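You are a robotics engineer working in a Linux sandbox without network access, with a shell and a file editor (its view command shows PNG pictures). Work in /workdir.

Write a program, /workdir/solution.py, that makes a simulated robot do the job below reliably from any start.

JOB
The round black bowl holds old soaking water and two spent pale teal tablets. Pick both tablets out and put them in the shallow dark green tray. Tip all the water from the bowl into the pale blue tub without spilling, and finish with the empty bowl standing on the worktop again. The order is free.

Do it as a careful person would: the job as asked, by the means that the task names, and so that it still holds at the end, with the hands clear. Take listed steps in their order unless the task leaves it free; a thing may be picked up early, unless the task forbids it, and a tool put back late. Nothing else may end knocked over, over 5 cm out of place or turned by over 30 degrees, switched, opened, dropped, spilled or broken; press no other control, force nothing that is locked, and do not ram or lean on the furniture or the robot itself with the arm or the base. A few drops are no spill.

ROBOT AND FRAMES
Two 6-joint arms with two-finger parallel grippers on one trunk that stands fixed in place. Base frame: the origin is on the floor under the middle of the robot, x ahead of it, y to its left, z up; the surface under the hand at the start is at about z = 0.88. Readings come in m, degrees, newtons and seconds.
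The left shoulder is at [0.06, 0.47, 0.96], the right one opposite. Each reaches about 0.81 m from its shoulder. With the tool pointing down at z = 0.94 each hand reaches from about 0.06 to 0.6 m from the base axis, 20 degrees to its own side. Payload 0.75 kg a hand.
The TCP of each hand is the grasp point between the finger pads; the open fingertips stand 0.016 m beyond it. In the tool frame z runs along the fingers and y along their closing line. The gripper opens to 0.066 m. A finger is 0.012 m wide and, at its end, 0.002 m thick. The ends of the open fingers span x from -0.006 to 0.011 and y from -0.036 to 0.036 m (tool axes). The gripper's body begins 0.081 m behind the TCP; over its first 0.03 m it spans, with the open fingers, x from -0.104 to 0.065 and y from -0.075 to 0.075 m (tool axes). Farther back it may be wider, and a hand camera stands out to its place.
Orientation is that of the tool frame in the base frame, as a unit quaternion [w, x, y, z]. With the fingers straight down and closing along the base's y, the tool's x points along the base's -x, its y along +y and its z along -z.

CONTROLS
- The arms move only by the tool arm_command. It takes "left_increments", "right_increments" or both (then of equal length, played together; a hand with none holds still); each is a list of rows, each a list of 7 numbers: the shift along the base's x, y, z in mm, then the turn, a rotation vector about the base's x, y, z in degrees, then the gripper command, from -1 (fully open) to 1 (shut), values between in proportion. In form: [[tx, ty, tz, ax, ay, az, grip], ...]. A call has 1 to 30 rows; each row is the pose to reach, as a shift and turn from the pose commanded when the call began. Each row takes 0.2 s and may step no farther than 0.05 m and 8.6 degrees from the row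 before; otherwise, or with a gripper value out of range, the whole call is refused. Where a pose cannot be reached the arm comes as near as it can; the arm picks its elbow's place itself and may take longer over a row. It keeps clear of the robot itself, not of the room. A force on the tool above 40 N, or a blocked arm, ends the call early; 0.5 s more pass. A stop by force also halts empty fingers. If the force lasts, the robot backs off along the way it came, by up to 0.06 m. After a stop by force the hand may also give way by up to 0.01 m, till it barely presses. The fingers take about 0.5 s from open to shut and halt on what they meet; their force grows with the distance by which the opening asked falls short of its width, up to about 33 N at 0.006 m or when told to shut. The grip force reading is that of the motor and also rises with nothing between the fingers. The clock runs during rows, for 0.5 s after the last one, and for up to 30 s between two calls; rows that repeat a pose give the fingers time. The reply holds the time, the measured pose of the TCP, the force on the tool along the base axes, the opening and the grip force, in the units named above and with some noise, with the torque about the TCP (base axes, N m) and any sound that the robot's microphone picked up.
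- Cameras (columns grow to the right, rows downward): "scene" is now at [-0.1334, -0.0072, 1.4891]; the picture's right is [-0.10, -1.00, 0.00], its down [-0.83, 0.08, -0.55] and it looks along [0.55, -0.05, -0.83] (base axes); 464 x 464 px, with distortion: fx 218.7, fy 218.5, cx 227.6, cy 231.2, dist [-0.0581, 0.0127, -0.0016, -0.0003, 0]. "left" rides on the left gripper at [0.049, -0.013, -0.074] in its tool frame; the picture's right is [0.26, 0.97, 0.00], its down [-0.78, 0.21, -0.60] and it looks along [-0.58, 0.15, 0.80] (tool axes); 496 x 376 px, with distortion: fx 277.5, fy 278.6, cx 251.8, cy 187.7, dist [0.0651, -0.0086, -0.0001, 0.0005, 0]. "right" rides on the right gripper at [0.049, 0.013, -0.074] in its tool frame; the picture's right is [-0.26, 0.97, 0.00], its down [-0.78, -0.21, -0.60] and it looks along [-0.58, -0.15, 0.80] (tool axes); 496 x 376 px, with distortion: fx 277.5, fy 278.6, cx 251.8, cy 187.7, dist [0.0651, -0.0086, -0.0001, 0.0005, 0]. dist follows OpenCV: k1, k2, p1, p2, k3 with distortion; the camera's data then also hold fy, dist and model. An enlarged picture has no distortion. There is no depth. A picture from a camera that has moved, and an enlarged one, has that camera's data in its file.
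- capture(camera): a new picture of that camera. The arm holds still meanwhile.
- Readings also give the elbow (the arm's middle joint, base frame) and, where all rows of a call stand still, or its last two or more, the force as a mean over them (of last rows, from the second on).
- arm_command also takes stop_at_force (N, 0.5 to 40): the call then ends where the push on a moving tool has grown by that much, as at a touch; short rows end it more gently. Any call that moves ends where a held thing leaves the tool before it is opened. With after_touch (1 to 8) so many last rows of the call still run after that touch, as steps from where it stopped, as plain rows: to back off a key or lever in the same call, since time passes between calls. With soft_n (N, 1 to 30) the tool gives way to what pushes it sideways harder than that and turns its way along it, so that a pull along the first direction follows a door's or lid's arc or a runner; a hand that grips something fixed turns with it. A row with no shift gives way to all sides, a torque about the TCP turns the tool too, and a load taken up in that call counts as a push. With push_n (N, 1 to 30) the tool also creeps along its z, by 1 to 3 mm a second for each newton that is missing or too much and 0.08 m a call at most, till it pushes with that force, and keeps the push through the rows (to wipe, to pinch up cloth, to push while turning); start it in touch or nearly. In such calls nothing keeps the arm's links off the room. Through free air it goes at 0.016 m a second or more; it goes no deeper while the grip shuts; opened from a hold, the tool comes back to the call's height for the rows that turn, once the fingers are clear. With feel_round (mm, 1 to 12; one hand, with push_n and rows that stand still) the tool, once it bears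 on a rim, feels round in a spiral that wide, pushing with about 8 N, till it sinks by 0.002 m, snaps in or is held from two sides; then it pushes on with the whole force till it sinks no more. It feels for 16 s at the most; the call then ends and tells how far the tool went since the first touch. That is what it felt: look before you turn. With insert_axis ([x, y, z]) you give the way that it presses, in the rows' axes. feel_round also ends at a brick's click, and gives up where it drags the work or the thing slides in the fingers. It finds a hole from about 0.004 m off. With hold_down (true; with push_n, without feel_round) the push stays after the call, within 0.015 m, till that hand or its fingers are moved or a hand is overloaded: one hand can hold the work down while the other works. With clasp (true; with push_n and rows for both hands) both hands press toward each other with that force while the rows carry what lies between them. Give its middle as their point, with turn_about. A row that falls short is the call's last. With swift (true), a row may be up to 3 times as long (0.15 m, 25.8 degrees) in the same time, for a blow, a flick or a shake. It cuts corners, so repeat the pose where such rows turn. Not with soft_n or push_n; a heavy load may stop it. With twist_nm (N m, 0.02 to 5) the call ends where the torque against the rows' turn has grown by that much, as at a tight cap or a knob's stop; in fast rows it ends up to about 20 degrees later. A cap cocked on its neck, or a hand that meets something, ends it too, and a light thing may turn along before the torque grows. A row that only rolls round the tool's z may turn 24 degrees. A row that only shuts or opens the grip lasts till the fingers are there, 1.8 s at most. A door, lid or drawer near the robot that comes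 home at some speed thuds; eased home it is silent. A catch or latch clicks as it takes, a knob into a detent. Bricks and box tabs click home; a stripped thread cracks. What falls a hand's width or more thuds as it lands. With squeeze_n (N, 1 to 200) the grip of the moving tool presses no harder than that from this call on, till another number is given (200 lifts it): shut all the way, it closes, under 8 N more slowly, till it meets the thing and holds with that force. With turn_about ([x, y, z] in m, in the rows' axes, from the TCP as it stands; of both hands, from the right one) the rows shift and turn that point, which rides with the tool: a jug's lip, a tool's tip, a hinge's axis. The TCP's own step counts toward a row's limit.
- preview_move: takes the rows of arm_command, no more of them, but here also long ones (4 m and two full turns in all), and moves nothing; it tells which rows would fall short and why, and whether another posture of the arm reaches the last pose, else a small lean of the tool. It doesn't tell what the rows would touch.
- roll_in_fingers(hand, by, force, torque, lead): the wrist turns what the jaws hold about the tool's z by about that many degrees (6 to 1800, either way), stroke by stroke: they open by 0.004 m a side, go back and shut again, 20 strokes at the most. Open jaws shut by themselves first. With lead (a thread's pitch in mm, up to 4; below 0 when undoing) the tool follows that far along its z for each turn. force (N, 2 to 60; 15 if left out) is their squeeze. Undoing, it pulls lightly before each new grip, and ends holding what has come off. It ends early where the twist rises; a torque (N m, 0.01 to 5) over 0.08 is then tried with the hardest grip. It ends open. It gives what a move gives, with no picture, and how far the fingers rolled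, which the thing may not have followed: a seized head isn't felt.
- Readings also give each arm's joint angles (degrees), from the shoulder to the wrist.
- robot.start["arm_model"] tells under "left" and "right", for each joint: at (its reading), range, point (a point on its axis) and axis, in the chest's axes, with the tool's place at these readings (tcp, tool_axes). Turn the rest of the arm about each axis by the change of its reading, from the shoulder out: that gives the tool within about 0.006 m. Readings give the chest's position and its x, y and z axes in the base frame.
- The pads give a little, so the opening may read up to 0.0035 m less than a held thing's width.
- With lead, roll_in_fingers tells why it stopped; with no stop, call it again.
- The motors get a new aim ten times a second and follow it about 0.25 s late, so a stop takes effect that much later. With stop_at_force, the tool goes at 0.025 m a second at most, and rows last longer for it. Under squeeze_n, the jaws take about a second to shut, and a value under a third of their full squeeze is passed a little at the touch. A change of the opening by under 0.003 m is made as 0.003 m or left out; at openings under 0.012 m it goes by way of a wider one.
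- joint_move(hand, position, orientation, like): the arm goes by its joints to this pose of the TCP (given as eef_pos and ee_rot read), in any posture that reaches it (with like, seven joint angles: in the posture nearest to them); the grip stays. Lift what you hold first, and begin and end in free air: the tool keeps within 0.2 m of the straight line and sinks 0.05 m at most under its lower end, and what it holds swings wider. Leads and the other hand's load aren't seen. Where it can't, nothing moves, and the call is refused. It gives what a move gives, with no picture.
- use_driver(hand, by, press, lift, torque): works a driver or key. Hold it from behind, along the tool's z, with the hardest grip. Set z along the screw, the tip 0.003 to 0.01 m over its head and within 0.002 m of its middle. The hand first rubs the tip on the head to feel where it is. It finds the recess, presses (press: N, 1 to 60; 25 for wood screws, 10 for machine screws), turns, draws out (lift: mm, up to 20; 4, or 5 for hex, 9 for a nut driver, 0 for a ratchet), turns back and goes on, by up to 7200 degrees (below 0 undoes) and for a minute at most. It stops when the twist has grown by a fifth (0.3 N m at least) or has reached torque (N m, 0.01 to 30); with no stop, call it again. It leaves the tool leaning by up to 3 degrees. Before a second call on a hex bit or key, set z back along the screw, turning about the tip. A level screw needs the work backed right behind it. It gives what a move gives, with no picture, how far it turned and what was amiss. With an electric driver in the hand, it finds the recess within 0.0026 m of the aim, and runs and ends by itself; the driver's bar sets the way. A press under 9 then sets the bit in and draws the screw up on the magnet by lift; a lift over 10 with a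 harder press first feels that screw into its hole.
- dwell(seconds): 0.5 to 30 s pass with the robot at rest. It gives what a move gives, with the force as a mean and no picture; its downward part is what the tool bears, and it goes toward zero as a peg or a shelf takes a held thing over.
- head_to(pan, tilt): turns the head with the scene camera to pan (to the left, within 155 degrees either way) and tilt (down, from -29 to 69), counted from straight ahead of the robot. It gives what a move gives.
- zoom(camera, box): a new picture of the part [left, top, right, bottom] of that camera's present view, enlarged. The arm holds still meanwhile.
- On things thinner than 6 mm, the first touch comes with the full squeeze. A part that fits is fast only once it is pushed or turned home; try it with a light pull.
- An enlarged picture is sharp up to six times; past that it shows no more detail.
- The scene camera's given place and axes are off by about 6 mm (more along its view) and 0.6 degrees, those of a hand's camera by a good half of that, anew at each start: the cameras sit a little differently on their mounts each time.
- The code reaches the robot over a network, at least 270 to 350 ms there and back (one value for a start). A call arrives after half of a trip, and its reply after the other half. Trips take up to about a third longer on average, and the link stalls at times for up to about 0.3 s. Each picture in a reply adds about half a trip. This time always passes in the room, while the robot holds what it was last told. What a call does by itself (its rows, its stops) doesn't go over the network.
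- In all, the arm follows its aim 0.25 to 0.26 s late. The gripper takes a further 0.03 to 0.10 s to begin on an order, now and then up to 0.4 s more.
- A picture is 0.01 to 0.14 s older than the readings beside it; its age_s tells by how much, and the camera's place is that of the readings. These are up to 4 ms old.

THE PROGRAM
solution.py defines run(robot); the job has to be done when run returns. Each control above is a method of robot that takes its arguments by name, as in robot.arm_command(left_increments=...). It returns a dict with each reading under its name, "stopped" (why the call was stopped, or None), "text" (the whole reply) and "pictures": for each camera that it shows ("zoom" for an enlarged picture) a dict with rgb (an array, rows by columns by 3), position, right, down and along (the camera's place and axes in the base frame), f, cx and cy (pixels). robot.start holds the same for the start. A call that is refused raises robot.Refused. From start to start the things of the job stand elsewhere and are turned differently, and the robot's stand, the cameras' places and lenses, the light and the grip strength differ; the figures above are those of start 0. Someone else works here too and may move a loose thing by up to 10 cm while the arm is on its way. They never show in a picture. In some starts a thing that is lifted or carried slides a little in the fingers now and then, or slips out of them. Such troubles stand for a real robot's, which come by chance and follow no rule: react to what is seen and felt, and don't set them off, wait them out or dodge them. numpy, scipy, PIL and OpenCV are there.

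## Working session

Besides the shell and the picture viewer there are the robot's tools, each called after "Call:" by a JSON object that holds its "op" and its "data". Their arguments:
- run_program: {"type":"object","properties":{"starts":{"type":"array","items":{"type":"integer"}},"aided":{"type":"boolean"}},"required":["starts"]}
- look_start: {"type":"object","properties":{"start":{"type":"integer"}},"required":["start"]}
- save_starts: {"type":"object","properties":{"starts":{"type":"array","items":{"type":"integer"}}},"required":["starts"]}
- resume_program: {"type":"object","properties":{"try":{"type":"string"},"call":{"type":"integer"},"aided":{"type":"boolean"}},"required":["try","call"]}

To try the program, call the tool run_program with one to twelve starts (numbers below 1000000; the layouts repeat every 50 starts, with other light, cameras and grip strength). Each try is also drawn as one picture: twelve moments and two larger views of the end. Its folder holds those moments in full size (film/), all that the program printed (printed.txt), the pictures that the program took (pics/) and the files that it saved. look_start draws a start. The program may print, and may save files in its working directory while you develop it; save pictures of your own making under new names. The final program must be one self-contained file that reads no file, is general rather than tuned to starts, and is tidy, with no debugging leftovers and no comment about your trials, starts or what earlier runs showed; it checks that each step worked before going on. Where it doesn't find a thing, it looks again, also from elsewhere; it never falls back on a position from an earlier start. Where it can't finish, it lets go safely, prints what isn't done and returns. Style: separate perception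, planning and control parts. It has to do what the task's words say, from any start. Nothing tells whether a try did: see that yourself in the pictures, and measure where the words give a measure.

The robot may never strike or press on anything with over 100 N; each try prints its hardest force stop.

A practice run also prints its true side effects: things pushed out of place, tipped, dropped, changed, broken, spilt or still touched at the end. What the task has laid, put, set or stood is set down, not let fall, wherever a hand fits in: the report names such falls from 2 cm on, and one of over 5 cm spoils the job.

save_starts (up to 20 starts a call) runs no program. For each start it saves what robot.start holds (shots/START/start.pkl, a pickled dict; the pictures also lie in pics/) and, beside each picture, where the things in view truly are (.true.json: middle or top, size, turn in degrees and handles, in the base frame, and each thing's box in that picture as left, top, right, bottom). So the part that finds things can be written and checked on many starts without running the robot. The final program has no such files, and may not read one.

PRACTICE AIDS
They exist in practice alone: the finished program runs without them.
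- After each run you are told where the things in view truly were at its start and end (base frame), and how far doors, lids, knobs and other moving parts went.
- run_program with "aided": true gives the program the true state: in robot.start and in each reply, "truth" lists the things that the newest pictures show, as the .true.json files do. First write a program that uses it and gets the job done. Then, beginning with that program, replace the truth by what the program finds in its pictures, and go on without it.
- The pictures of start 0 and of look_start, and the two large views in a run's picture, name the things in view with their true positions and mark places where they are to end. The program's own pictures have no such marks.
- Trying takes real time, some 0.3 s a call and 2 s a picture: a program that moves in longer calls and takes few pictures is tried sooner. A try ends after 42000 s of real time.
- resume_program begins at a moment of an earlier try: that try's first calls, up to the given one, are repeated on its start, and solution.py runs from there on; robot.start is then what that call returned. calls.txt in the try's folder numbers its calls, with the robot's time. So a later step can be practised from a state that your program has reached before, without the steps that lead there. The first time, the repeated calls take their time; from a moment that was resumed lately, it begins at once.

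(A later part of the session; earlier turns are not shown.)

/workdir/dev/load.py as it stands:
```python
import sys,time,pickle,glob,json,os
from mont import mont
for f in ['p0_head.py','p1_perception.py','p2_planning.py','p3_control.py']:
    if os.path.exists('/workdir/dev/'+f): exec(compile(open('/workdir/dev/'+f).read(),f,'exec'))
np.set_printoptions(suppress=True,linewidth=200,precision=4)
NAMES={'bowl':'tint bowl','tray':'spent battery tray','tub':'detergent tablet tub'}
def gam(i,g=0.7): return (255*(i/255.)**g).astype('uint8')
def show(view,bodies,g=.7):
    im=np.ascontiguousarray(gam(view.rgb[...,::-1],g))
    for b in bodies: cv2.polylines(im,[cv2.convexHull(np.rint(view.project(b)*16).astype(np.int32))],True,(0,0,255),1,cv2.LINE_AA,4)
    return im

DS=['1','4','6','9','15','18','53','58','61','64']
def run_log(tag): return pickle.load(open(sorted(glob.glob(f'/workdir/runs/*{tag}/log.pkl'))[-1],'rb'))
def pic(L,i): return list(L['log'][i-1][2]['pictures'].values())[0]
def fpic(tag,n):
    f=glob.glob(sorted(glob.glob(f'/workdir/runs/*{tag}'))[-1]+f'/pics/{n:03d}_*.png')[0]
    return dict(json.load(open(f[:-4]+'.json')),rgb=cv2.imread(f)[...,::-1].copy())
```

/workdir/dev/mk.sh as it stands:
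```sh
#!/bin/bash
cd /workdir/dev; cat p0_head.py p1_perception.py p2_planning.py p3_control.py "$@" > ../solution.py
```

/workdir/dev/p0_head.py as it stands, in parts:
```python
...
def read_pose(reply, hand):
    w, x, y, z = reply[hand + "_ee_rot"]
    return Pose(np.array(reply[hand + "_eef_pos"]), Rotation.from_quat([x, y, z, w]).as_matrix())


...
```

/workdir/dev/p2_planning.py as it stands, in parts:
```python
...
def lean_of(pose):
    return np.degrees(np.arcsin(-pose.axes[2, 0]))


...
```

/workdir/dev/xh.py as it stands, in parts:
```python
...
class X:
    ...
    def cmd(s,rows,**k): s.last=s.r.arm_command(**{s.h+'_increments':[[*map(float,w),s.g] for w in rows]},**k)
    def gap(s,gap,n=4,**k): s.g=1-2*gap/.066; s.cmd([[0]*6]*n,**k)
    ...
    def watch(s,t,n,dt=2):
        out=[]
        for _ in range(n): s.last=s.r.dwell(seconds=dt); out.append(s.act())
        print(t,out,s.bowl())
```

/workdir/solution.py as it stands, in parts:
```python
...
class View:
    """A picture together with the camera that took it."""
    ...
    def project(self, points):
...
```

View /workdir/dev/v.png

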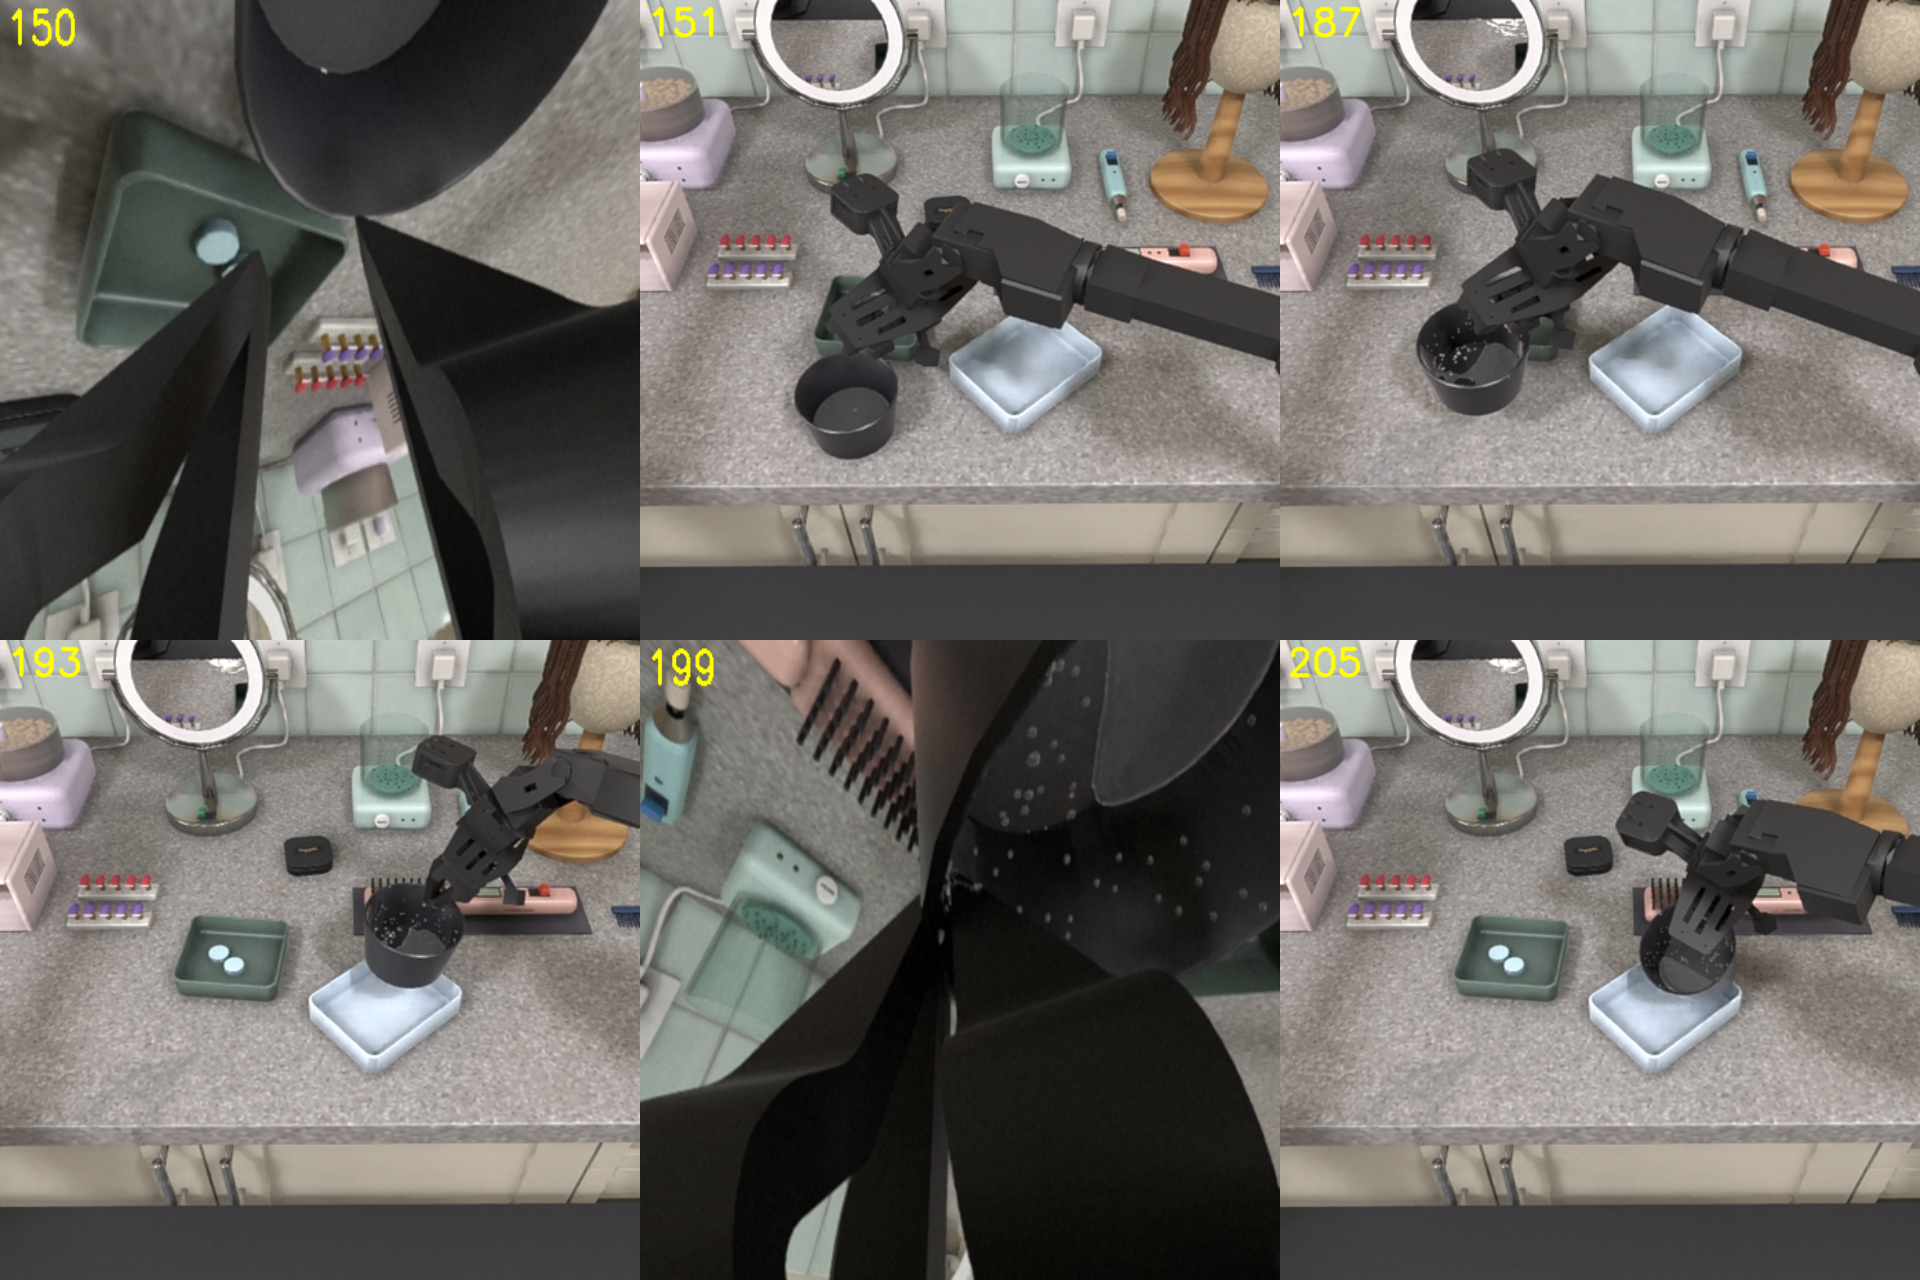

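```bash
cd /workdir/dev; cat xh.py; ls -t x[0-9]*.py | head; cat $(ls -t x[0-9]*.py | head -2); cat t78.py; cat t66.py
```

```text
import numpy as np,cv2
from scipy.spatial.transform import Rotation
BOX=[172,200,250,278]
class X:
    def __init__(s,r,hand='right'): s.r,s.h,s.g,s.last=r,hand,1-2*.026/.066,r.start; s.prev=None
    def pic(s):
        o=s.r.zoom(camera='scene',box=BOX); s.truth=o.get('truth'); return cv2.GaussianBlur(o['pictures']['zoom']['rgb'].astype('float32').mean(-1),(0,0),1)
    def act(s):
        a,b=s.pic(),s.pic(); return int((np.abs(a-b)[120:340,110:290]>14).sum())
    def bowl(s):
        t=[t for t in s.truth or [] if 'bowl' in t['name']]
        return t and (t[0]['centre'],t[0]['yaw'],t[0]['tilt'])
    def show(s,t):
        a=s.act(); r=s.last; h=s.h
        print(t,'act',a,s.bowl(),'gap',r[h+'_finger_gap'],'F',r[h+'_finger_force'],np.round(r[h+'_force']).tolist(),r['stopped'] or '')
    def cmd(s,rows,**k): s.last=s.r.arm_command(**{s.h+'_increments':[[*map(float,w),s.g] for w in rows]},**k)
    def gap(s,gap,n=4,**k): s.g=1-2*gap/.066; s.cmd([[0]*6]*n,**k)
    def move(s,d,n,**k): s.cmd([np.array(d,float)*min(i,n)/n for i in range(1,n+2)],**k)
    def watch(s,t,n,dt=2):
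        out=[]
        for _ in range(n): s.last=s.r.dwell(seconds=dt); out.append(s.act())
        print(t,out,s.bowl())
x5.py
x4.py
x3.py
x2.py
x1.py
def run(robot):
    x=X(robot); h='right'
    R=lambda r:Rotation.from_quat(np.roll(r[h+'_ee_rot'],-1)); R0=R(x.last); print('axis',R0.as_matrix()[:,2].round(2))
    def B(): return [t for t in x.last['truth'] if 'bowl' in t['name']][0]['yaw']%360
    def roll(a,n=2):
        x.move([0,0,0,*(R0*Rotation.from_rotvec([0,0,a],degrees=True)*R(x.last).inv()).as_rotvec(degrees=True)],n)
        return '%d:%.1f y%d g%.1f'%(a,(R0.inv()*R(x.last)).as_rotvec(degrees=True)[2],B(),x.last[h+'_finger_gap']*1000)
    x.pic()
    for g in (.013,.0097,.0064): x.gap(g,squeeze_n=200)
    print(' | '.join(roll(a) for a in (0,4,8,12,16,12,8,4,0,-4,-8,-12,-16,-12,-8,-4,0,4,8,12,8,4,0)),x.act())
    x.gap(.013); x.gap(.0097)
    print(' | '.join(roll(a,3) for a in (0,6,12,18,24,18,12,6,0,-6,-12,-18,-24,-18,-12,-6,0,6,12,6,0)),x.act())
def run(robot):
    x=X(robot); rng=np.random.default_rng(1); h='right'
    R=lambda r:Rotation.from_quat(np.roll(r[h+'_ee_rot'],-1)); p0,R0=np.array(x.last[h+'_eef_pos'])-[0,0,.002],R(x.last)
    def B():
        t=[t for t in x.last['truth'] if 'bowl' in t['name']][0]; return np.r_[np.array(t['centre'])*1000,t['yaw'],t['tilt']]
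    def to(p,Rg,n=6): x.move([*(p-x.last[h+'_eef_pos'])*1000,*(Rg*R(x.last).inv()).as_rotvec(degrees=True)],n)
    def wiggle():
        k=np.array([0,9,-8,6,-4,2,0.]); s=np.r_[0,np.cumsum(np.abs(np.diff(k)))]; z=R(x.last).as_matrix()[:,2]
        x.cmd([[0,0,0,*(z*a)] for a in np.interp(np.arange(1,31)*2,s,k)])
    x.pic(); x.gap(.013,squeeze_n=200)
    for i in range(16):
        roll=rng.uniform(3,8)*(-1)**i; goal=p0+R0.as_matrix()[:,0]*[1,1,0]*rng.uniform(-.006,.006); Rg=R0*Rotation.from_rotvec([0,0,roll],degrees=True)
        if i: to(goal,Rg)
        out=[]
        for g in (.0097,'w',.0064,'w',.0031,0):
            b=B(); wiggle() if g=='w' else x.gap(g); d=B()-b
            out.append('%s %d/%.0f'%(g if g=='w' else '%.1f'%(x.last[h+'_finger_gap']*1000),(d[3]+180)%360-180,np.hypot(*d[:2])))
        w=[x.act()]; yaw=(B()[3]-np.degrees(np.arctan2(*R(x.last).as_matrix()[1::-1,1])))%36; t=B()[4]
        if w[0]>60:
            x.move([0,0,40,0,0,0],5); w.append(x.act())
            while w[-1]>30 and len(w)<10: robot.dwell(seconds=1); w.append(x.act())
            for _ in range(14):
                if x.last['right_eef_pos'][2]<p0[2]+.001: break
                x.move([0,0,-5,0,0,0],2)
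        for g in (.0031,.0064,.0097,.013): x.gap(g)
        print(' | '.join(out),'rel%.0f t%d'%(yaw,t),w,'open',x.act(),flush=True)
from load import *
tag=sys.argv[1]; d=sorted(glob.glob(f'/workdir/runs/*{tag}'))[-1]; cam=sys.argv[2] if len(sys.argv)>2 else 'zoom'
fs=sorted(glob.glob(d+f'/pics/*{cam}.png')); ims=[]
for f in fs[-12:]:
    im=gam(cv2.imread(f),.55); im=cv2.resize(im,None,fx=460/im.shape[1],fy=460/im.shape[1]); cv2.putText(im,os.path.basename(f)[:3],(5,25),0,.9,(0,255,255),2); ims.append(im)
cv2.imwrite('v.png',mont(ims,4))
# per bowl pinch: lean, gap, true tilt when carried, max tilt, bowl shift at the pinch, bowl-in-tool change at the end
from load import *
for tag in sys.argv[1:]:
    L=run_log(tag); G=L['log']; B=lambda o:next((t for t in o.get('truth',[]) if t['name']=='tint bowl'),None)
    for i,(n,k,o) in enumerate(G):
        if n=='dwell' and k['seconds']>10:
            h=min(HANDS,key=lambda h:o[h+'_finger_gap']); j=i
            while not(G[j][0]=='arm_command' and G[j][2][h+'_finger_gap']>.02): j-=1
            b0,b1=B(G[j][2]),B(o); p=read_pose(o,h); rel=p.inverse().apply(np.array(b1['centre'])); T=[]; R=[]
            for n2,k2,o2 in G[i:]:
                if h+'_eef_pos' in o2 and B(o2):
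                    if o2[h+'_finger_gap']>o[h+'_finger_gap']+.002 or o2[h+'_finger_force']<3: break
                    T.append(B(o2)['tilt']); R.append(read_pose(o2,h).inverse().apply(np.array(B(o2)['centre']))-rel)
            print(tag.replace('_start','/'),i+1,h[0],'lean %3.0f gap %.1f F%.0f'%(lean_of(p),o[h+'_finger_gap']*1000,o[h+'_finger_force']),'moved %.0f t%d'%(np.linalg.norm(np.subtract(b1['centre'],b0['centre']))*1000,b1['tilt']),'carry t',T[3:6],'max',max(T),'end',T[-1],(R[-1]*1000).round().astype(int))
```

```bash
cd /workdir/runs; python - <<'E'
import glob,re
for d in sorted(glob.glob('0[3-6]*_start*')):
    try: L=[l.split() for l in open(d+'/calls.txt') if re.match(r'\d+ ',l)]
    except: continue
    if len(L)<200 or d[:3] not in ('037','038','039','043','044','053','064','065','066','067'): continue
    T=[float(l[1]) for l in L]; N=[l[3] for l in L]
    for i in range(1,len(L)):
        if N[i]=='dwell' and T[i]-T[i-1]>14:
            j=max(k for k in range(i) if N[k]=='zoom')
            print(d,' '.join(f'{T[k]-T[k-1]:.1f}' for k in range(j+6,i)))
E
```

```text
037_start20 1.2 1.4 1.3 1.3 1.3 1.7 1.6 2.2 2.1 1.9
037_start21 1.3 1.3 1.3 1.2 1.3 1.3 1.8 1.7 2.1 1.9 1.7
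037_start22 1.2 1.2 1.3 1.2 1.8 1.7 1.8 1.6 6.4 1.7 1.6 1.6 1.8 1.3 1.3 1.8 1.7 2.0 1.6 1.9
037_start23 1.2 1.3 1.2 1.2 1.2 1.2 1.9 1.6 1.8 1.8 1.6
037_start24 1.3 1.3 1.3 1.3 1.3 1.3 1.4 1.8 1.7 1.7 2.2 1.7
037_start25 1.2 1.2 1.2 1.3 1.2 1.8 1.6 1.6 1.6 1.8
038_start22 1.2 1.2 1.2 1.3 1.2 1.2 1.3 1.6 1.6 1.6 1.9 1.6
038_start72 1.2 1.2 1.3 1.2 1.8 1.7 1.8 2.1 1.8
039_start110 1.2 1.3 1.2 1.3 1.3 1.2 1.3 1.3 1.9 1.7 1.6 1.9 1.7
039_start56 1.3 1.2 1.2 1.3 1.2 1.9 1.6 1.7 2.6 1.6
043_start100 1.2 1.2 1.3 1.2 1.2 1.3 1.2 1.8 1.6 1.9 2.1 6.5 1.6 2.1 1.7 1.8 1.2 1.2 1.2 1.3 1.6 1.6 1.7 2.6 1.6
043_start104 1.4 1.4 1.3 1.4 1.2 1.3 1.9 1.7 1.7 2.2 1.6
043_start104 1.3 1.3 1.3 1.3 1.9 1.7 1.7 1.9 1.9
043_start114 1.2 1.3 1.3 1.3 1.9 1.7 1.7 1.9 1.7
043_start115 1.2 1.3 1.4 1.2 1.2 1.3 1.2 1.8 1.7 1.8 1.9 1.6
043_start120 1.3 1.3 1.2 1.3 1.2 1.3 1.2 1.8 1.7 1.8 1.7 1.6
043_start123 1.3 1.2 1.2 1.3 1.8 1.7 1.6 2.1 1.9
043_start124 1.2 1.3 1.3 1.2 1.2 1.8 1.7 2.1 1.8 1.7
043_start172 1.3 1.3 1.3 1.2 1.3 1.3 1.3 1.3 1.9 1.7 2.5 1.8 1.7
044_start26 1.3 1.2 1.3 1.2 1.3 1.3 1.2 1.9 1.6 1.7 2.2 6.5 1.7 1.6 1.7 1.8 1.3 1.3 1.2 1.3 1.8 1.7 1.6 2.2 1.9
044_start27 1.2 1.5 1.2 1.3 1.2 1.4 1.3 1.9 1.6 2.1 1.7 1.8
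044_start28 1.2 1.3 1.3 1.3 1.8 1.7 1.7 1.7 1.6
044_start29 1.3 1.3 1.2 1.4 1.8 1.7 1.7 6.5 6.5 1.7 1.6 1.7 1.9 1.3 1.2 1.3 1.3 1.8 1.7 2.3 1.6 1.8
044_start29 1.3 1.3 1.3 1.3 1.2 1.9 1.7 1.7 1.9 1.7
044_start30 1.3 1.3 1.4 1.3 1.3 1.3 1.8 1.7 1.7 2.3 2.1
044_start31 1.2 1.3 1.3 1.2 1.3 1.2 1.2 1.3 1.8 1.6 1.6 1.9 1.7
053_start100 1.2 1.3 1.2 1.3 1.2 1.2 1.2 1.9 1.6 1.6 1.7 1.8 2.1 1.4 1.4
053_start104 1.2 1.4 1.3 1.3 1.3 1.3 1.9 1.7 1.9 2.1 1.7 2.1 1.5
053_start104 1.3 1.3 1.3 1.3 1.2 1.3 1.3 1.9 1.7 1.7 1.9 1.9 2.1 1.5 1.5
053_start128 1.3 1.2 1.3 1.2 1.4 1.6 1.7 1.7 2.0 1.6 2.1 1.6
053_start28 1.3 1.2 1.4 1.9 1.6 1.7 1.8 1.7 2.0 1.5 1.5
053_start56 1.2 1.2 1.2 1.3 1.2 1.8 1.6 1.6 1.8 1.6 2.0 1.4
053_start78 1.3 1.2 1.5 1.3 1.3 1.3 1.2 1.7 1.6 1.8 2.2 1.6 2.1 1.4 1.5
064_start110 1.3 1.3 1.3 1.2 1.3 1.3 1.2 1.9 1.7 2.1 1.8 1.7 2.1 1.6 1.5
064_start154 1.2 1.3 1.2 1.3 1.2 1.2 1.8 1.7 2.0 2.1 1.7 2.0 1.6
064_start154 1.3 1.2 1.2 1.3 1.2 1.2 1.2 1.9 1.6 1.8 2.5 1.8 2.1 1.4 1.4 1.2
064_start17 1.3 1.4 1.3 1.3 1.4 1.2 1.7 1.7 1.8 2.4 6.6 1.7 1.7 1.7 1.9 1.4 1.3 1.4 1.8 1.8 1.9 2.2 1.7 2.0 1.6
064_start172 1.4 1.2 1.3 1.3 1.3 1.3 1.2 2.0 1.7 1.7 1.9 2.0 2.1 1.5 1.4
064_start178 1.2 1.2 1.2 1.2 1.1 1.2 1.2 1.8 1.6 1.6 1.6 1.8 2.0 1.4
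064_start66 1.2 1.3 1.2 1.2 1.3 1.3 1.2 2.0 1.6 1.6 1.6 1.7 2.0 1.6 1.5
065_start32 1.2 1.2 1.2 1.2 1.2 1.2 1.2 1.8 1.7 1.7 2.2 1.6 2.0 1.4
065_start33 1.3 1.5 1.2 1.3 1.3 1.3 1.9 1.7 1.6 2.2 1.7 2.1 1.9
065_start34 1.3 1.3 1.3 1.2 1.2 1.3 1.2 1.3 1.8 1.7 1.9 1.7 1.6 2.0 1.7 1.4
065_start35 1.2 1.2 1.2 1.2 1.2 1.3 1.2 1.6 1.6 1.6 2.3 1.6 2.0 1.6 1.2
065_start36 1.3 1.3 1.2 1.2 1.3 1.3 1.2 1.7 1.7 1.7 1.8 1.7 2.1 1.5 1.3
065_start37 1.3 1.2 1.3 1.2 1.4 1.2 1.8 1.7 1.6 1.7 1.6 2.0 1.5
066_start38 1.3 1.3 1.3 1.3 1.9 1.7 1.8 1.8 1.8 2.2 1.5 1.3
066_start39 1.2 1.2 1.2 1.2 1.2 1.2 1.2 1.8 1.6 1.6 1.8 1.6 2.0 1.6 1.5
066_start40 1.4 1.2 1.2 1.3 1.2 1.2 1.2 1.9 1.6 1.6 1.6 1.7 2.0 1.5 1.4
066_start41 1.3 1.2 1.3 1.3 1.2 1.3 1.2 1.8 1.7 1.6 1.7 1.8 2.1 1.8 1.2
066_start42 1.4 1.3 1.2 1.3 1.3 1.3 1.3 1.7 1.6 2.3 2.9 1.9 2.1 1.5 1.6
066_start43 1.3 1.3 1.3 1.2 1.2 1.8 1.7 1.7 2.2 1.6 2.0 1.5 1.4
066_start43 1.2 1.3 1.2 1.2 1.3 1.8 1.7 1.6 2.2 1.6 2.1 1.6
066_start43 1.3 1.2 1.2 1.3 1.8 1.6 1.7 1.6 1.6 2.1 1.6 1.4
067_start44 1.3 1.2 1.2 1.2 1.8 1.6 1.8 1.8 1.6 2.0 1.3
067_start45 1.3 1.2 1.2 1.3 1.8 1.6 1.7 1.8 1.9 2.0 1.5 1.4
067_start46 1.2 1.2 1.2 1.6 1.6 1.8 1.6 6.4 2.0 1.6 1.6 1.9 1.2 1.2 1.6 1.6 1.6 2.1 1.8 2.0 1.5 1.4
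067_start47 1.3 1.3 1.2 1.4 1.3 2.0 1.7 1.8 2.2 1.9 2.1 1.6
067_start48 1.2 1.3 1.3 1.2 1.3 1.2 1.3 1.8 1.7 1.8 1.6 1.7 2.0 1.7 1.5
067_start49 1.3 1.3 1.2 1.3 1.2 1.2 1.3 1.9 1.7 1.7 1.8 1.7 2.1 1.6
```

```bash
cd /workdir/dev; cat > t84.py <<'E'
from load import *
for d in sorted(glob.glob('/workdir/runs/0[2-6]*_start*')):
    tag=os.path.basename(d)
    if not os.path.exists(d+'/log.pkl') or tag[:3] not in ('029','031','033','038','039','043','053','064'): continue
    L=[l.split() for l in open(d+'/calls.txt') if l[0].isdigit()]
    T=[float(l[1]) for l in L]
    if not any(6.2<T[k]-T[k-1]<6.8 and L[k][3]=='arm_command' for k in range(1,len(T))): continue
    G=run_log(tag)['log']; B=lambda o:next((t for t in o.get('truth',[]) if t['name']=='tint bowl'),None)
    for i,(n,k,o) in enumerate(G):
        if n=='arm_command' and k.get('squeeze_n')==200 and 'clock' in G[i-1][2] and o['clock']-G[i-1][2]['clock']>5:
            h='left' if 'left_increments' in k else 'right'
            print(tag,i+1,h,'lean %.0f'%lean_of(read_pose(o,h)))
            for j in range(i-2,i+3):
                o2=G[j][2]; b=B(o2)
                print('    cmd %.1f gap %.1f F %.1f'%((1-G[j][1][h+'_increments'][-1][6])*33,o2[h+'_finger_gap']*1000,o2[h+'_finger_force']),np.round(o2[h+'_force']),b and (b['centre'],b['yaw'],b['tilt']),o2['stopped'])
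            last=o
print(last['text'][:900])
E
python t84.py
```

```text
029_start60 141 right lean -31
    cmd 6.4 gap 5.9 F 0.1 [-2. -5.  1.] ([0.375, 0.1, 0.91], 158.0, 0) None
    cmd 3.1 gap 3.9 F 3.0 [0. 1. 4.] ([0.376, 0.099, 0.911], 155.0, 1) None
    cmd 0.0 gap 4.3 F 3.6 [1. 2. 3.] ([0.376, 0.099, 0.911], 155.0, 1) NoneTraceback (most recent call last):
  File "/workdir/dev/t84.py", line 15, in <module>
    print('    cmd %.1f gap %.1f F %.1f'%((1-G[j][1][h+'_increments'][-1][6])*33,o2[h+'_finger_gap']*1000,o2[h+'_finger_force']),np.round(o2[h+'_force']),b and (b['centre'],b['yaw'],b['tilt']),o2['stopped'])
                                             ~~~~~~~^^^^^^^^^^^^^^^^^
KeyError: 'right_increments'
```

```bash
cd /workdir/dev; sed -i "s/                o2=G\[j\]\[2\]; b=B(o2)/                o2=G[j][2]; b=B(o2)\n                if h+'_increments' not in G[j][1]: continue/; s/range(i-2,i+3)/range(i-2,i+5)/" t84.py; python t84.py
```

```text
029_start60 141 right lean -31
    cmd 6.4 gap 5.9 F 0.1 [-2. -5.  1.] ([0.375, 0.1, 0.91], 158.0, 0) None
    cmd 3.1 gap 3.9 F 3.0 [0. 1. 4.] ([0.376, 0.099, 0.911], 155.0, 1) None
    cmd 0.0 gap 4.3 F 3.6 [1. 2. 3.] ([0.376, 0.099, 0.911], 155.0, 1) None
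    cmd 0.0 gap 2.3 F 22.6 [-5. -9. -8.] ([0.378, 0.102, 0.952], 161.0, 2) None
031_start60 143 right lean -31
    cmd 9.7 gap 10.1 F 0.0 [-7. -9.  2.] ([0.375, 0.098, 0.91], 162.0, 0) None
    cmd 6.4 gap 7.4 F 3.4 [-10. -16.  -0.] ([0.375, 0.096, 0.911], 161.0, 1) None
    cmd 3.1 gap 7.4 F 3.7 [ -6. -12.   2.] ([0.375, 0.096, 0.911], 161.0, 1) None
    cmd 0.0 gap 7.4 F 4.0 [-4. -8.  3.] ([0.375, 0.097, 0.911], 161.0, 1) None
    cmd 0.0 gap 7.4 F 3.7 [-4. -6.  4.] ([0.375, 0.097, 0.911], 161.0, 1) None
    cmd 0.0 gap 7.4 F 3.9 [-4. -7.  2.] ([0.375, 0.097, 0.911], 161.0, 1) None
    cmd 6.4 gap 7.4 F 3.6 [-3. -7.  4.] ([0.375, 0.097, 0.911], 161.0, 1) None
031_start60 144 right lean -31
    cmd 6.4 gap 7.4 F 3.4 [-10. -16.  -0.] ([0.375, 0.096, 0.911], 161.0, 1) None
    cmd 3.1 gap 7.4 F 3.7 [ -6. -12.   2.] ([0.375, 0.096, 0.911], 161.0, 1) None
    cmd 0.0 gap 7.4 F 4.0 [-4. -8.  3.] ([0.375, 0.097, 0.911], 161.0, 1) None
    cmd 0.0 gap 7.4 F 3.7 [-4. -6.  4.] ([0.375, 0.097, 0.911], 161.0, 1) None
    cmd 0.0 gap 7.4 F 3.9 [-4. -7.  2.] ([0.375, 0.097, 0.911], 161.0, 1) None
    cmd 6.4 gap 7.4 F 3.6 [-3. -7.  4.] ([0.375, 0.097, 0.911], 161.0, 1) None
    cmd 9.7 gap 9.4 F 0.8 [4. 6. 6.] ([0.374, 0.094, 0.91], 160.0, 0) None
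033_start53 193 right lean -11
    cmd 6.4 gap 5.6 F 0.0 [ -6. -13.  -1.] ([0.295, 0.072, 0.91], 86.0, 0) None
    cmd 3.1 gap 4.3 F 4.3 [-1. -2.  3.] ([0.293, 0.072, 0.91], 88.0, 0) None
    cmd 0.0 gap 4.3 F 5.0 [-0. -1.  4.] ([0.293, 0.071, 0.91], 88.0, 0) None
    cmd 6.4 gap 6.6 F 0.1 [-4. -7.  0.] ([0.293, 0.071, 0.91], 88.0, 0) None
    cmd 9.7 gap 9.2 F 0.0 [-2. -4.  3.] ([0.293, 0.071, 0.91], 88.0, 0) None
    cmd 13.0 gap 13.5 F 0.1 [ -5. -13.   0.] ([0.293, 0.071, 0.91], 88.0, 0) None
    cmd 26.0 gap 26.4 F 0.0 [2. 4. 4.] ([0.293, 0.071, 0.91], 88.0, 0) None
033_start53 245 right lean -3
    cmd 6.4 gap 5.6 F 0.3 [ 0. -0.  4.] ([0.299, 0.055, 0.91], 89.0, 0) None
    cmd 3.1 gap 3.6 F 3.0 [-2. -2.  5.] ([0.305, 0.056, 0.912], 81.0, 2) None
    cmd 0.0 gap 3.6 F 3.2 [3. 7. 6.] ([0.305, 0.056, 0.912], 81.0, 2) None
    cmd 6.4 gap 5.6 F 0.1 [ -6. -14.  -2.] ([0.304, 0.055, 0.91], 81.0, 0) None
    cmd 9.7 gap 8.9 F 0.0 [-1.  0.  4.] ([0.304, 0.055, 0.91], 81.0, 0) None
    cmd 13.0 gap 12.9 F 0.0 [0. 0. 3.] ([0.304, 0.055, 0.91], 81.0, 0) None
    cmd 26.0 gap 26.1 F 0.0 [0. 1. 3.] ([0.304, 0.055, 0.91], 81.0, 0) None
043_start100 161 right lean 28
    cmd 6.4 gap 6.0 F 0.1 [-3. -8.  1.] ([0.333, 0.096, 0.91], -173.0, 0) None
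    cmd 3.1 gap 4.7 F 7.9 [0. 1. 4.] ([0.332, 0.097, 0.912], -173.0, 3) None
    cmd 0.0 gap 4.7 F 8.2 [-0. -0.  5.] ([0.332, 0.097, 0.912], -173.0, 3) None
    cmd 6.4 gap 7.3 F 0.1 [0. 0. 3.] ([0.331, 0.096, 0.91], -173.0, 0) None
    cmd 9.7 gap 9.4 F 0.1 [-6. -9. -0.] ([0.331, 0.096, 0.91], -173.0, 0) None
    cmd 13.0 gap 13.3 F 0.1 [-5. -9.  1.] ([0.331, 0.096, 0.91], -173.0, 0) None
    cmd 26.0 gap 26.3 F 0.0 [ -4. -10.   0.] ([0.331, 0.096, 0.91], -173.0, 0) None
064_start17 160 right lean -16
    cmd 6.4 gap 6.2 F 0.0 [2. 5. 6.] ([0.311, 0.095, 0.91], -61.0, 0) None
    cmd 3.1 gap 3.6 F 3.1 [0. 2. 3.] ([0.31, 0.094, 0.91], -60.0, 0) None
    cmd 0.0 gap 3.6 F 3.7 [ 0. -1.  4.] ([0.31, 0.094, 0.91], -60.0, 0) None
    cmd 6.4 gap 7.0 F 0.0 [0. 2. 4.] ([0.31, 0.094, 0.91], -60.0, 0) None
    cmd 9.7 gap 10.0 F 0.1 [3. 4. 6.] ([0.31, 0.094, 0.91], -60.0, 0) None
    cmd 13.0 gap 13.2 F 0.0 [-0. -1.  2.] ([0.31, 0.094, 0.91], -60.0, 0) None
    cmd 26.0 gap 26.0 F 0.0 [ 0. -2.  2.] ([0.31, 0.094, 0.91], -60.0, 0) None
clock: 260.7
left_eef_pos: [0.293, 0.4675, 1.1663]
left_ee_rot: [-0.003, 0.018, 1.0, -0.008]
left_force: [2.0, -0.9, 0.3]
left_mean force: [2.55, -0.39, 0.84]
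left_ft_torque: [0.0, -0.02, 0.06]
left_finger_gap: 0.066
left_finger_force: 0.1
left_joint angles: [-0.1, -20.2, 0.0, 89.9, 0.9, 110.6, -2.0]
left_elbow: [0.0131, 0.4702, 1.2623]
right_eef_pos: [0.3191, 0.0485, 0.9251]
right_ee_rot: [-0.107, 0.984, 0.045, 0.136]
right_force: [0.2, -1.0, 4.1]
right_mean force: [-0.3, -1.68, 3.0]
right_ft_torque: [0.09, 0.06, -0.03]
right_finger_gap: 0.0036
right_finger_force: 3.7
right_joint angles: [66.4, 35.5, 0.0, 65.4, -9.7, 61.3, -115.6]
right_elbow: [0.1489, -0.2661, 1.1701]
right joints allow a turn about the tool's z of: [290.0, -60.0]
chest position: [-0.0001, 0.0002, 0.9599]
chest axes: [[1.0, 0.0, 0.0], [0.0, 1.0, 0.0], [0.0, 0.0, 1.0]]
head pan, tilt: [0.0, 47.0]
```

```bash
cd /workdir/dev; cat > t85.py <<'E'
from load import *
for d in sorted(glob.glob('/workdir/runs/0[2-9]*_start*')):
    tag=os.path.basename(d)
    if not os.path.exists(d+'/log.pkl') or tag[:3] not in sys.argv[1:]: continue
    G=run_log(tag)['log']; out=[]
    for i,(n,k,o) in enumerate(G):
        if n=='arm_command' and k.get('squeeze_n')==200:
            h='left' if 'left_increments' in k else 'right'; c=(1-k[h+'_increments'][-1][6])*33
            if c<7: out.append('%3.1f>%3.1f F%4.1f %.1fs'%(c,o[h+'_finger_gap']*1000,o[h+'_finger_force'],o['clock']-G[i-1][2]['clock']))
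            if c<.1: print('%-13s'%tag,' | '.join(out)); out=[]
E
python t85.py 029 031 033 038 039 043 053 064
```

```text
029_start11   6.4>7.4 F 4.5 2.1s | 3.1>6.5 F26.3 1.8s | 0.0>6.5 F26.1 1.6s
029_start12   6.4>5.7 F 1.0 1.7s | 3.1>5.1 F10.2 1.8s | 0.0>4.6 F33.3 1.8s
029_start13   6.4>5.9 F 0.0 1.6s | 3.1>3.1 F20.3 2.2s | 6.4>6.2 F 1.6 1.6s | 3.1>5.9 F 8.4 1.9s | 0.0>5.6 F20.3 1.8s
029_start14   6.4>6.0 F 0.9 1.7s | 3.1>5.5 F 8.0 1.8s | 0.0>5.0 F24.8 1.7s
029_start54   6.4>7.5 F 0.1 1.6s | 3.1>2.9 F 0.4 2.3s | 0.0>2.4 F22.9 1.7s
029_start54   6.4>7.1 F 0.0 2.2s | 3.1>4.4 F 6.1 2.0s | 0.0>3.9 F23.0 1.6s
029_start60   6.4>5.9 F 0.1 2.2s | 3.1>3.9 F 3.0 1.6s | 0.0>4.3 F 3.6 6.5s
029_start60   6.4>5.9 F 0.1 1.7s | 3.1>3.9 F 0.0 1.7s | 0.0>2.3 F23.1 1.7s
031_start17   6.4>6.0 F 0.0 1.7s | 3.1>4.2 F26.7 2.2s | 0.0>4.0 F26.9 2.0s
031_start19   6.4>6.7 F 2.1 1.9s | 3.1>6.1 F18.4 1.9s | 0.0>6.1 F18.5 1.6s
031_start50   6.4>9.4 F19.0 1.8s | 3.1>9.4 F18.0 1.6s | 0.0>9.4 F32.8 1.6s
031_start60   6.4>7.4 F 3.4 2.1s | 3.1>7.4 F 3.7 6.5s | 0.0>7.4 F 4.0 6.5s
031_start60   0.0>7.4 F 3.7 1.7s
031_start60   0.0>7.4 F 3.9 1.6s
031_start60   6.4>6.6 F20.1 1.9s | 3.1>6.6 F19.9 1.7s | 0.0>6.6 F19.4 1.7s
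033_start15   6.4>6.5 F 3.9 1.7s | 3.1>6.1 F16.8 1.6s | 0.0>5.8 F33.1 1.9s
033_start18   6.4>6.7 F 2.5 1.6s | 3.1>5.9 F16.7 1.9s | 0.0>5.6 F32.8 1.6s
033_start51   6.4>6.9 F25.8 1.6s | 3.1>6.9 F25.7 1.7s | 0.0>6.7 F26.0 1.6s
033_start52   6.4>7.2 F 4.2 1.6s | 3.1>6.8 F22.8 1.9s | 0.0>6.8 F22.5 1.6s
033_start53   6.4>5.6 F 0.0 1.6s | 3.1>4.3 F 4.3 1.6s | 0.0>4.3 F 5.0 6.4s
033_start53   6.4>5.6 F 0.4 1.6s | 3.1>4.6 F 7.8 1.6s | 0.0>4.3 F25.3 1.8s
033_start53   6.4>5.6 F 0.3 1.7s | 3.1>3.6 F 3.0 1.6s | 0.0>3.6 F 3.2 6.4s
033_start53   6.4>5.9 F 0.1 1.6s | 3.1>2.6 F25.3 2.1s | 0.0>2.3 F24.9 1.6s
033_start66   6.4>7.4 F 5.0 1.6s | 3.1>7.0 F18.3 1.9s | 0.0>7.0 F18.8 1.6s
038_start22   6.4>7.0 F 0.2 1.6s | 3.1>3.8 F 0.1 1.9s | 0.0>2.1 F29.1 1.6s
038_start72   6.4>6.6 F 0.1 1.8s | 3.1>5.9 F15.6 2.1s | 0.0>5.6 F30.5 1.8s
039_start110  6.4>6.7 F 4.0 1.6s | 3.1>6.1 F17.0 1.9s | 0.0>5.8 F32.9 1.7s
039_start56   6.4>5.4 F 0.1 1.7s | 3.1>3.2 F 0.1 2.6s | 0.0>2.2 F33.2 1.6s
043_start100  6.4>6.0 F 0.1 1.9s | 3.1>4.7 F 7.9 2.1s | 0.0>4.7 F 8.2 6.5s
043_start100  6.4>6.2 F 0.0 1.7s | 3.1>3.4 F 0.8 2.6s | 0.0>2.1 F33.1 1.6s
043_start104  6.4>6.3 F 0.0 1.7s | 3.1>4.1 F 4.0 2.2s | 0.0>3.6 F32.1 1.6s
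043_start104  6.4>6.9 F 0.4 1.7s | 3.1>3.1 F 2.0 1.9s | 0.0>2.2 F32.1 1.9s
043_start114  6.4>6.6 F 1.9 1.7s | 3.1>4.8 F13.1 1.9s | 0.0>4.6 F31.7 1.7s
043_start115  6.4>5.9 F 0.4 1.8s | 3.1>4.2 F 4.8 1.9s | 0.0>3.5 F33.1 1.6s
043_start120  6.4>6.1 F 0.0 1.8s | 3.1>3.2 F30.4 1.7s | 0.0>3.2 F29.8 1.6s
043_start123  6.4>6.2 F 0.0 1.6s | 3.1>3.9 F 2.4 2.1s | 0.0>2.5 F33.5 1.9s
043_start124  6.4>6.7 F 2.2 2.1s | 3.1>5.9 F20.0 1.8s | 0.0>5.7 F32.8 1.7s
043_start172  6.4>6.6 F26.1 2.5s | 3.1>6.6 F25.5 1.8s | 0.0>6.6 F25.8 1.7s
053_start100  6.4>6.8 F 3.0 1.6s | 3.1>6.0 F16.3 1.7s | 0.0>5.7 F33.1 1.8s
053_start104  6.4>7.2 F 0.1 1.9s | 3.1>3.2 F32.1 2.1s | 0.0>3.1 F31.6 1.7s
053_start104  6.4>6.0 F 0.6 1.7s | 3.1>4.0 F 0.1 1.9s | 0.0>2.7 F32.0 1.9s
053_start128  6.4>7.0 F 0.1 1.7s | 3.1>5.6 F13.2 2.0s | 0.0>5.3 F25.2 1.6s
053_start28   6.4>6.2 F 1.4 1.7s | 3.1>5.3 F 9.0 1.8s | 0.0>4.8 F23.6 1.7s
053_start56   6.4>6.8 F 0.0 1.6s | 3.1>3.2 F 0.2 1.8s | 0.0>2.2 F33.0 1.6s
053_start78   6.4>6.1 F 0.4 1.8s | 3.1>2.9 F 1.5 2.2s | 0.0>2.2 F26.6 1.6s
064_start110  6.4>6.3 F 0.6 2.1s | 3.1>5.0 F13.1 1.8s | 0.0>4.6 F33.4 1.7s
064_start154  6.4>6.5 F 0.1 2.0s | 3.1>2.4 F33.0 2.1s | 0.0>2.0 F32.9 1.7s
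064_start154  6.4>7.1 F 0.2 1.8s | 3.1>4.4 F 7.1 2.5s | 0.0>3.7 F32.9 1.8s
064_start17   6.4>6.2 F 0.0 1.8s | 3.1>3.6 F 3.1 2.4s | 0.0>3.6 F 3.7 6.6s
064_start17   6.4>6.2 F 0.1 1.9s | 3.1>3.2 F 0.5 2.2s | 0.0>2.2 F26.6 1.7s
064_start172  6.4>7.0 F 0.7 1.7s | 3.1>6.2 F13.6 1.9s | 0.0>5.9 F33.1 2.0s
064_start178  6.4>5.8 F 0.0 1.6s | 3.1>3.1 F 1.8 1.6s | 0.0>2.0 F33.4 1.8s
064_start66   6.4>7.7 F18.1 1.6s | 3.1>7.7 F17.8 1.6s | 0.0>7.7 F18.0 1.7s
```

```bash
cd /workdir/dev
python - <<'E'
from load import *
v=View(fpic('067_start46',134)); print(v.project(np.array([.313,.121,.92])))
E
cat > x6.py <<'E'
BOX=[150,215,228,293]
def run(robot):
    x=X(robot); x.g=1.0; x.show('stuck'); t=robot.start['clock']
    x.cmd([[0,0,1,0,0,0],[0,0,2,0,0,0]]); x.show('moving rows %.1f'%(x.last['clock']-t))
    x.cmd([[0,0,1,0,0,0],[0,0,2,0,0,0]],squeeze_n=30); x.show('sq30 %.1f'%(x.last['clock']-t))
    x.gap(.0064,n=1,squeeze_n=200); x.show('6.4 %.1f'%(x.last['clock']-t))
    x.gap(0,n=1); x.show('0 %.1f'%(x.last['clock']-t))
E
cat xh.py x6.py > ../solution.py
```

```text
[195.0797 252.0915]
```

Call:
{"op": "resume_program", "data": {"try": "067_start46", "call": 139, "aided": true}}

```text
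start 46: the program ran to its end; ended at 215 s after 14 calls; force stops 0; side effects: tint bowl is still touched; cleaning tablet was let fall 4 cm into its place; picture: runs/068_start46/film.png
truly, at the start (base frame, m): cleaning tablet middle [0.329, 0.124, 0.888], turned 12.0 degrees; spent battery tray middle [0.453, 0.114, 0.895], turned -6.0 degrees; cleaning tablet middle [0.297, 0.118, 0.888], turned 12.0 degrees; tint bowl middle [0.313, 0.121, 0.91], turned 12.0 degrees; detergent tablet tub middle [0.377, -0.062, 0.897], turned -49.0 degrees; brush cup middle [0.398, -0.53, 0.928], turned 0.0 degrees; powder brush middle [0.37, -0.65, 0.888], turned 0.0 degrees; powder brush middle [0.37, -0.685, 0.888], turned 0.0 degrees; comb middle [0.533, -0.45, 0.883], turned -90.0 degrees; press-on nail holder middle [0.528, 0.28, 0.894], turned -90.0 degrees; press-on nail holder middle [0.583, 0.28, 0.894], turned -90.0 degrees; hair dryer middle [0.66, -0.632, 0.922], turned -90.0 degrees
truly, at the end (base frame, m): cleaning tablet middle [0.466, 0.134, 0.887], turned 57.0 degrees; spent battery tray middle [0.453, 0.114, 0.895], turned -6.0 degrees; cleaning tablet middle [0.447, 0.114, 0.887], turned 12.0 degrees; tint bowl middle [0.309, 0.121, 0.914], turned 13.0 degrees; detergent tablet tub middle [0.377, -0.062, 0.897], turned -49.0 degrees; press-on nail holder middle [0.528, 0.28, 0.894], turned -90.0 degrees; press-on nail holder middle [0.583, 0.28, 0.894], turned -90.0 degrees; powder compact lid middle [0.653, 0.03, 0.895], turned to -0.0 degrees (shut 0.0, open 125.0); powder compact middle [0.653, 0.03, 0.885], turned -82.0 degrees; heated hair brush middle [0.548, -0.18, 0.901], turned -90.0 degrees; heat mat middle [0.548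, -0.18, 0.881], turned -90.0 degrees; nail lamp middle [0.573, 0.46, 0.922], turned -90.0 degrees; nail polish cap middle [0.546, 0.615, 0.936], turned -63.0 degrees; nail polish bottle middle [0.546, 0.615, 0.905], turned -63.0 degrees; nail polish cap middle [0.558, 0.66, 0.936], turned -72.0 degrees; make-up mirror switch middle [0.73, 0.186, 0.908], slid to 0.0 (shut 0.0, open 0.013)
truly, parts that move: powder compact lid turns from 0 (shut) to 125 (open) degrees: -0 at the start, -0 to -0 on the way, -0 at the end; make-up mirror switch slides from 0 (shut) to 13 (open) mm: 0 at the start, 0 to 0 on the way, 0 at the end; wax warmer dial turns from 0 (shut) to 240 (open) degrees: 0 at the start, 0 to 0 on the way, 0 at the end; make-up mirror head turns from 0 (shut) to 30 (open) degrees: 0 at the start, 0 to 0 on the way, 0 at the end
stuck act 0 ([0.308, 0.119, 0.911], 17.0, 0) gap 0.0043 F 6.6 [-1.0, -3.0, 3.0] 
moving rows 2.1 act 0 ([0.308, 0.119, 0.911], 17.0, 0) gap 0.0043 F 5.7 [-4.0, -7.0, -0.0] 
sq30 4.2 act 0 ([0.308, 0.118, 0.911], 17.0, 0) gap 0.0043 F 6.2 [-7.0, -13.0, -3.0] 
6.4 6.6 act 0 ([0.308, 0.118, 0.91], 17.0, 0) gap 0.0068 F 0.0 [-2.0, -5.0, 0.0] 
0 8.7 act 599 ([0.309, 0.121, 0.914], 13.0, 5) gap 0.0028 F 33.2 [-5.0, -10.0, -0.0]
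```

```bash
cd /workdir/dev
cat > x7.py <<'E'
BOX=[150,210,228,288]
def run(robot):
    x=X(robot); x.g=1.0; x.show('lifted'); x.watch('air',10,1)
E
cat xh.py x7.py > ../solution.py
```

```text
(no output)
```

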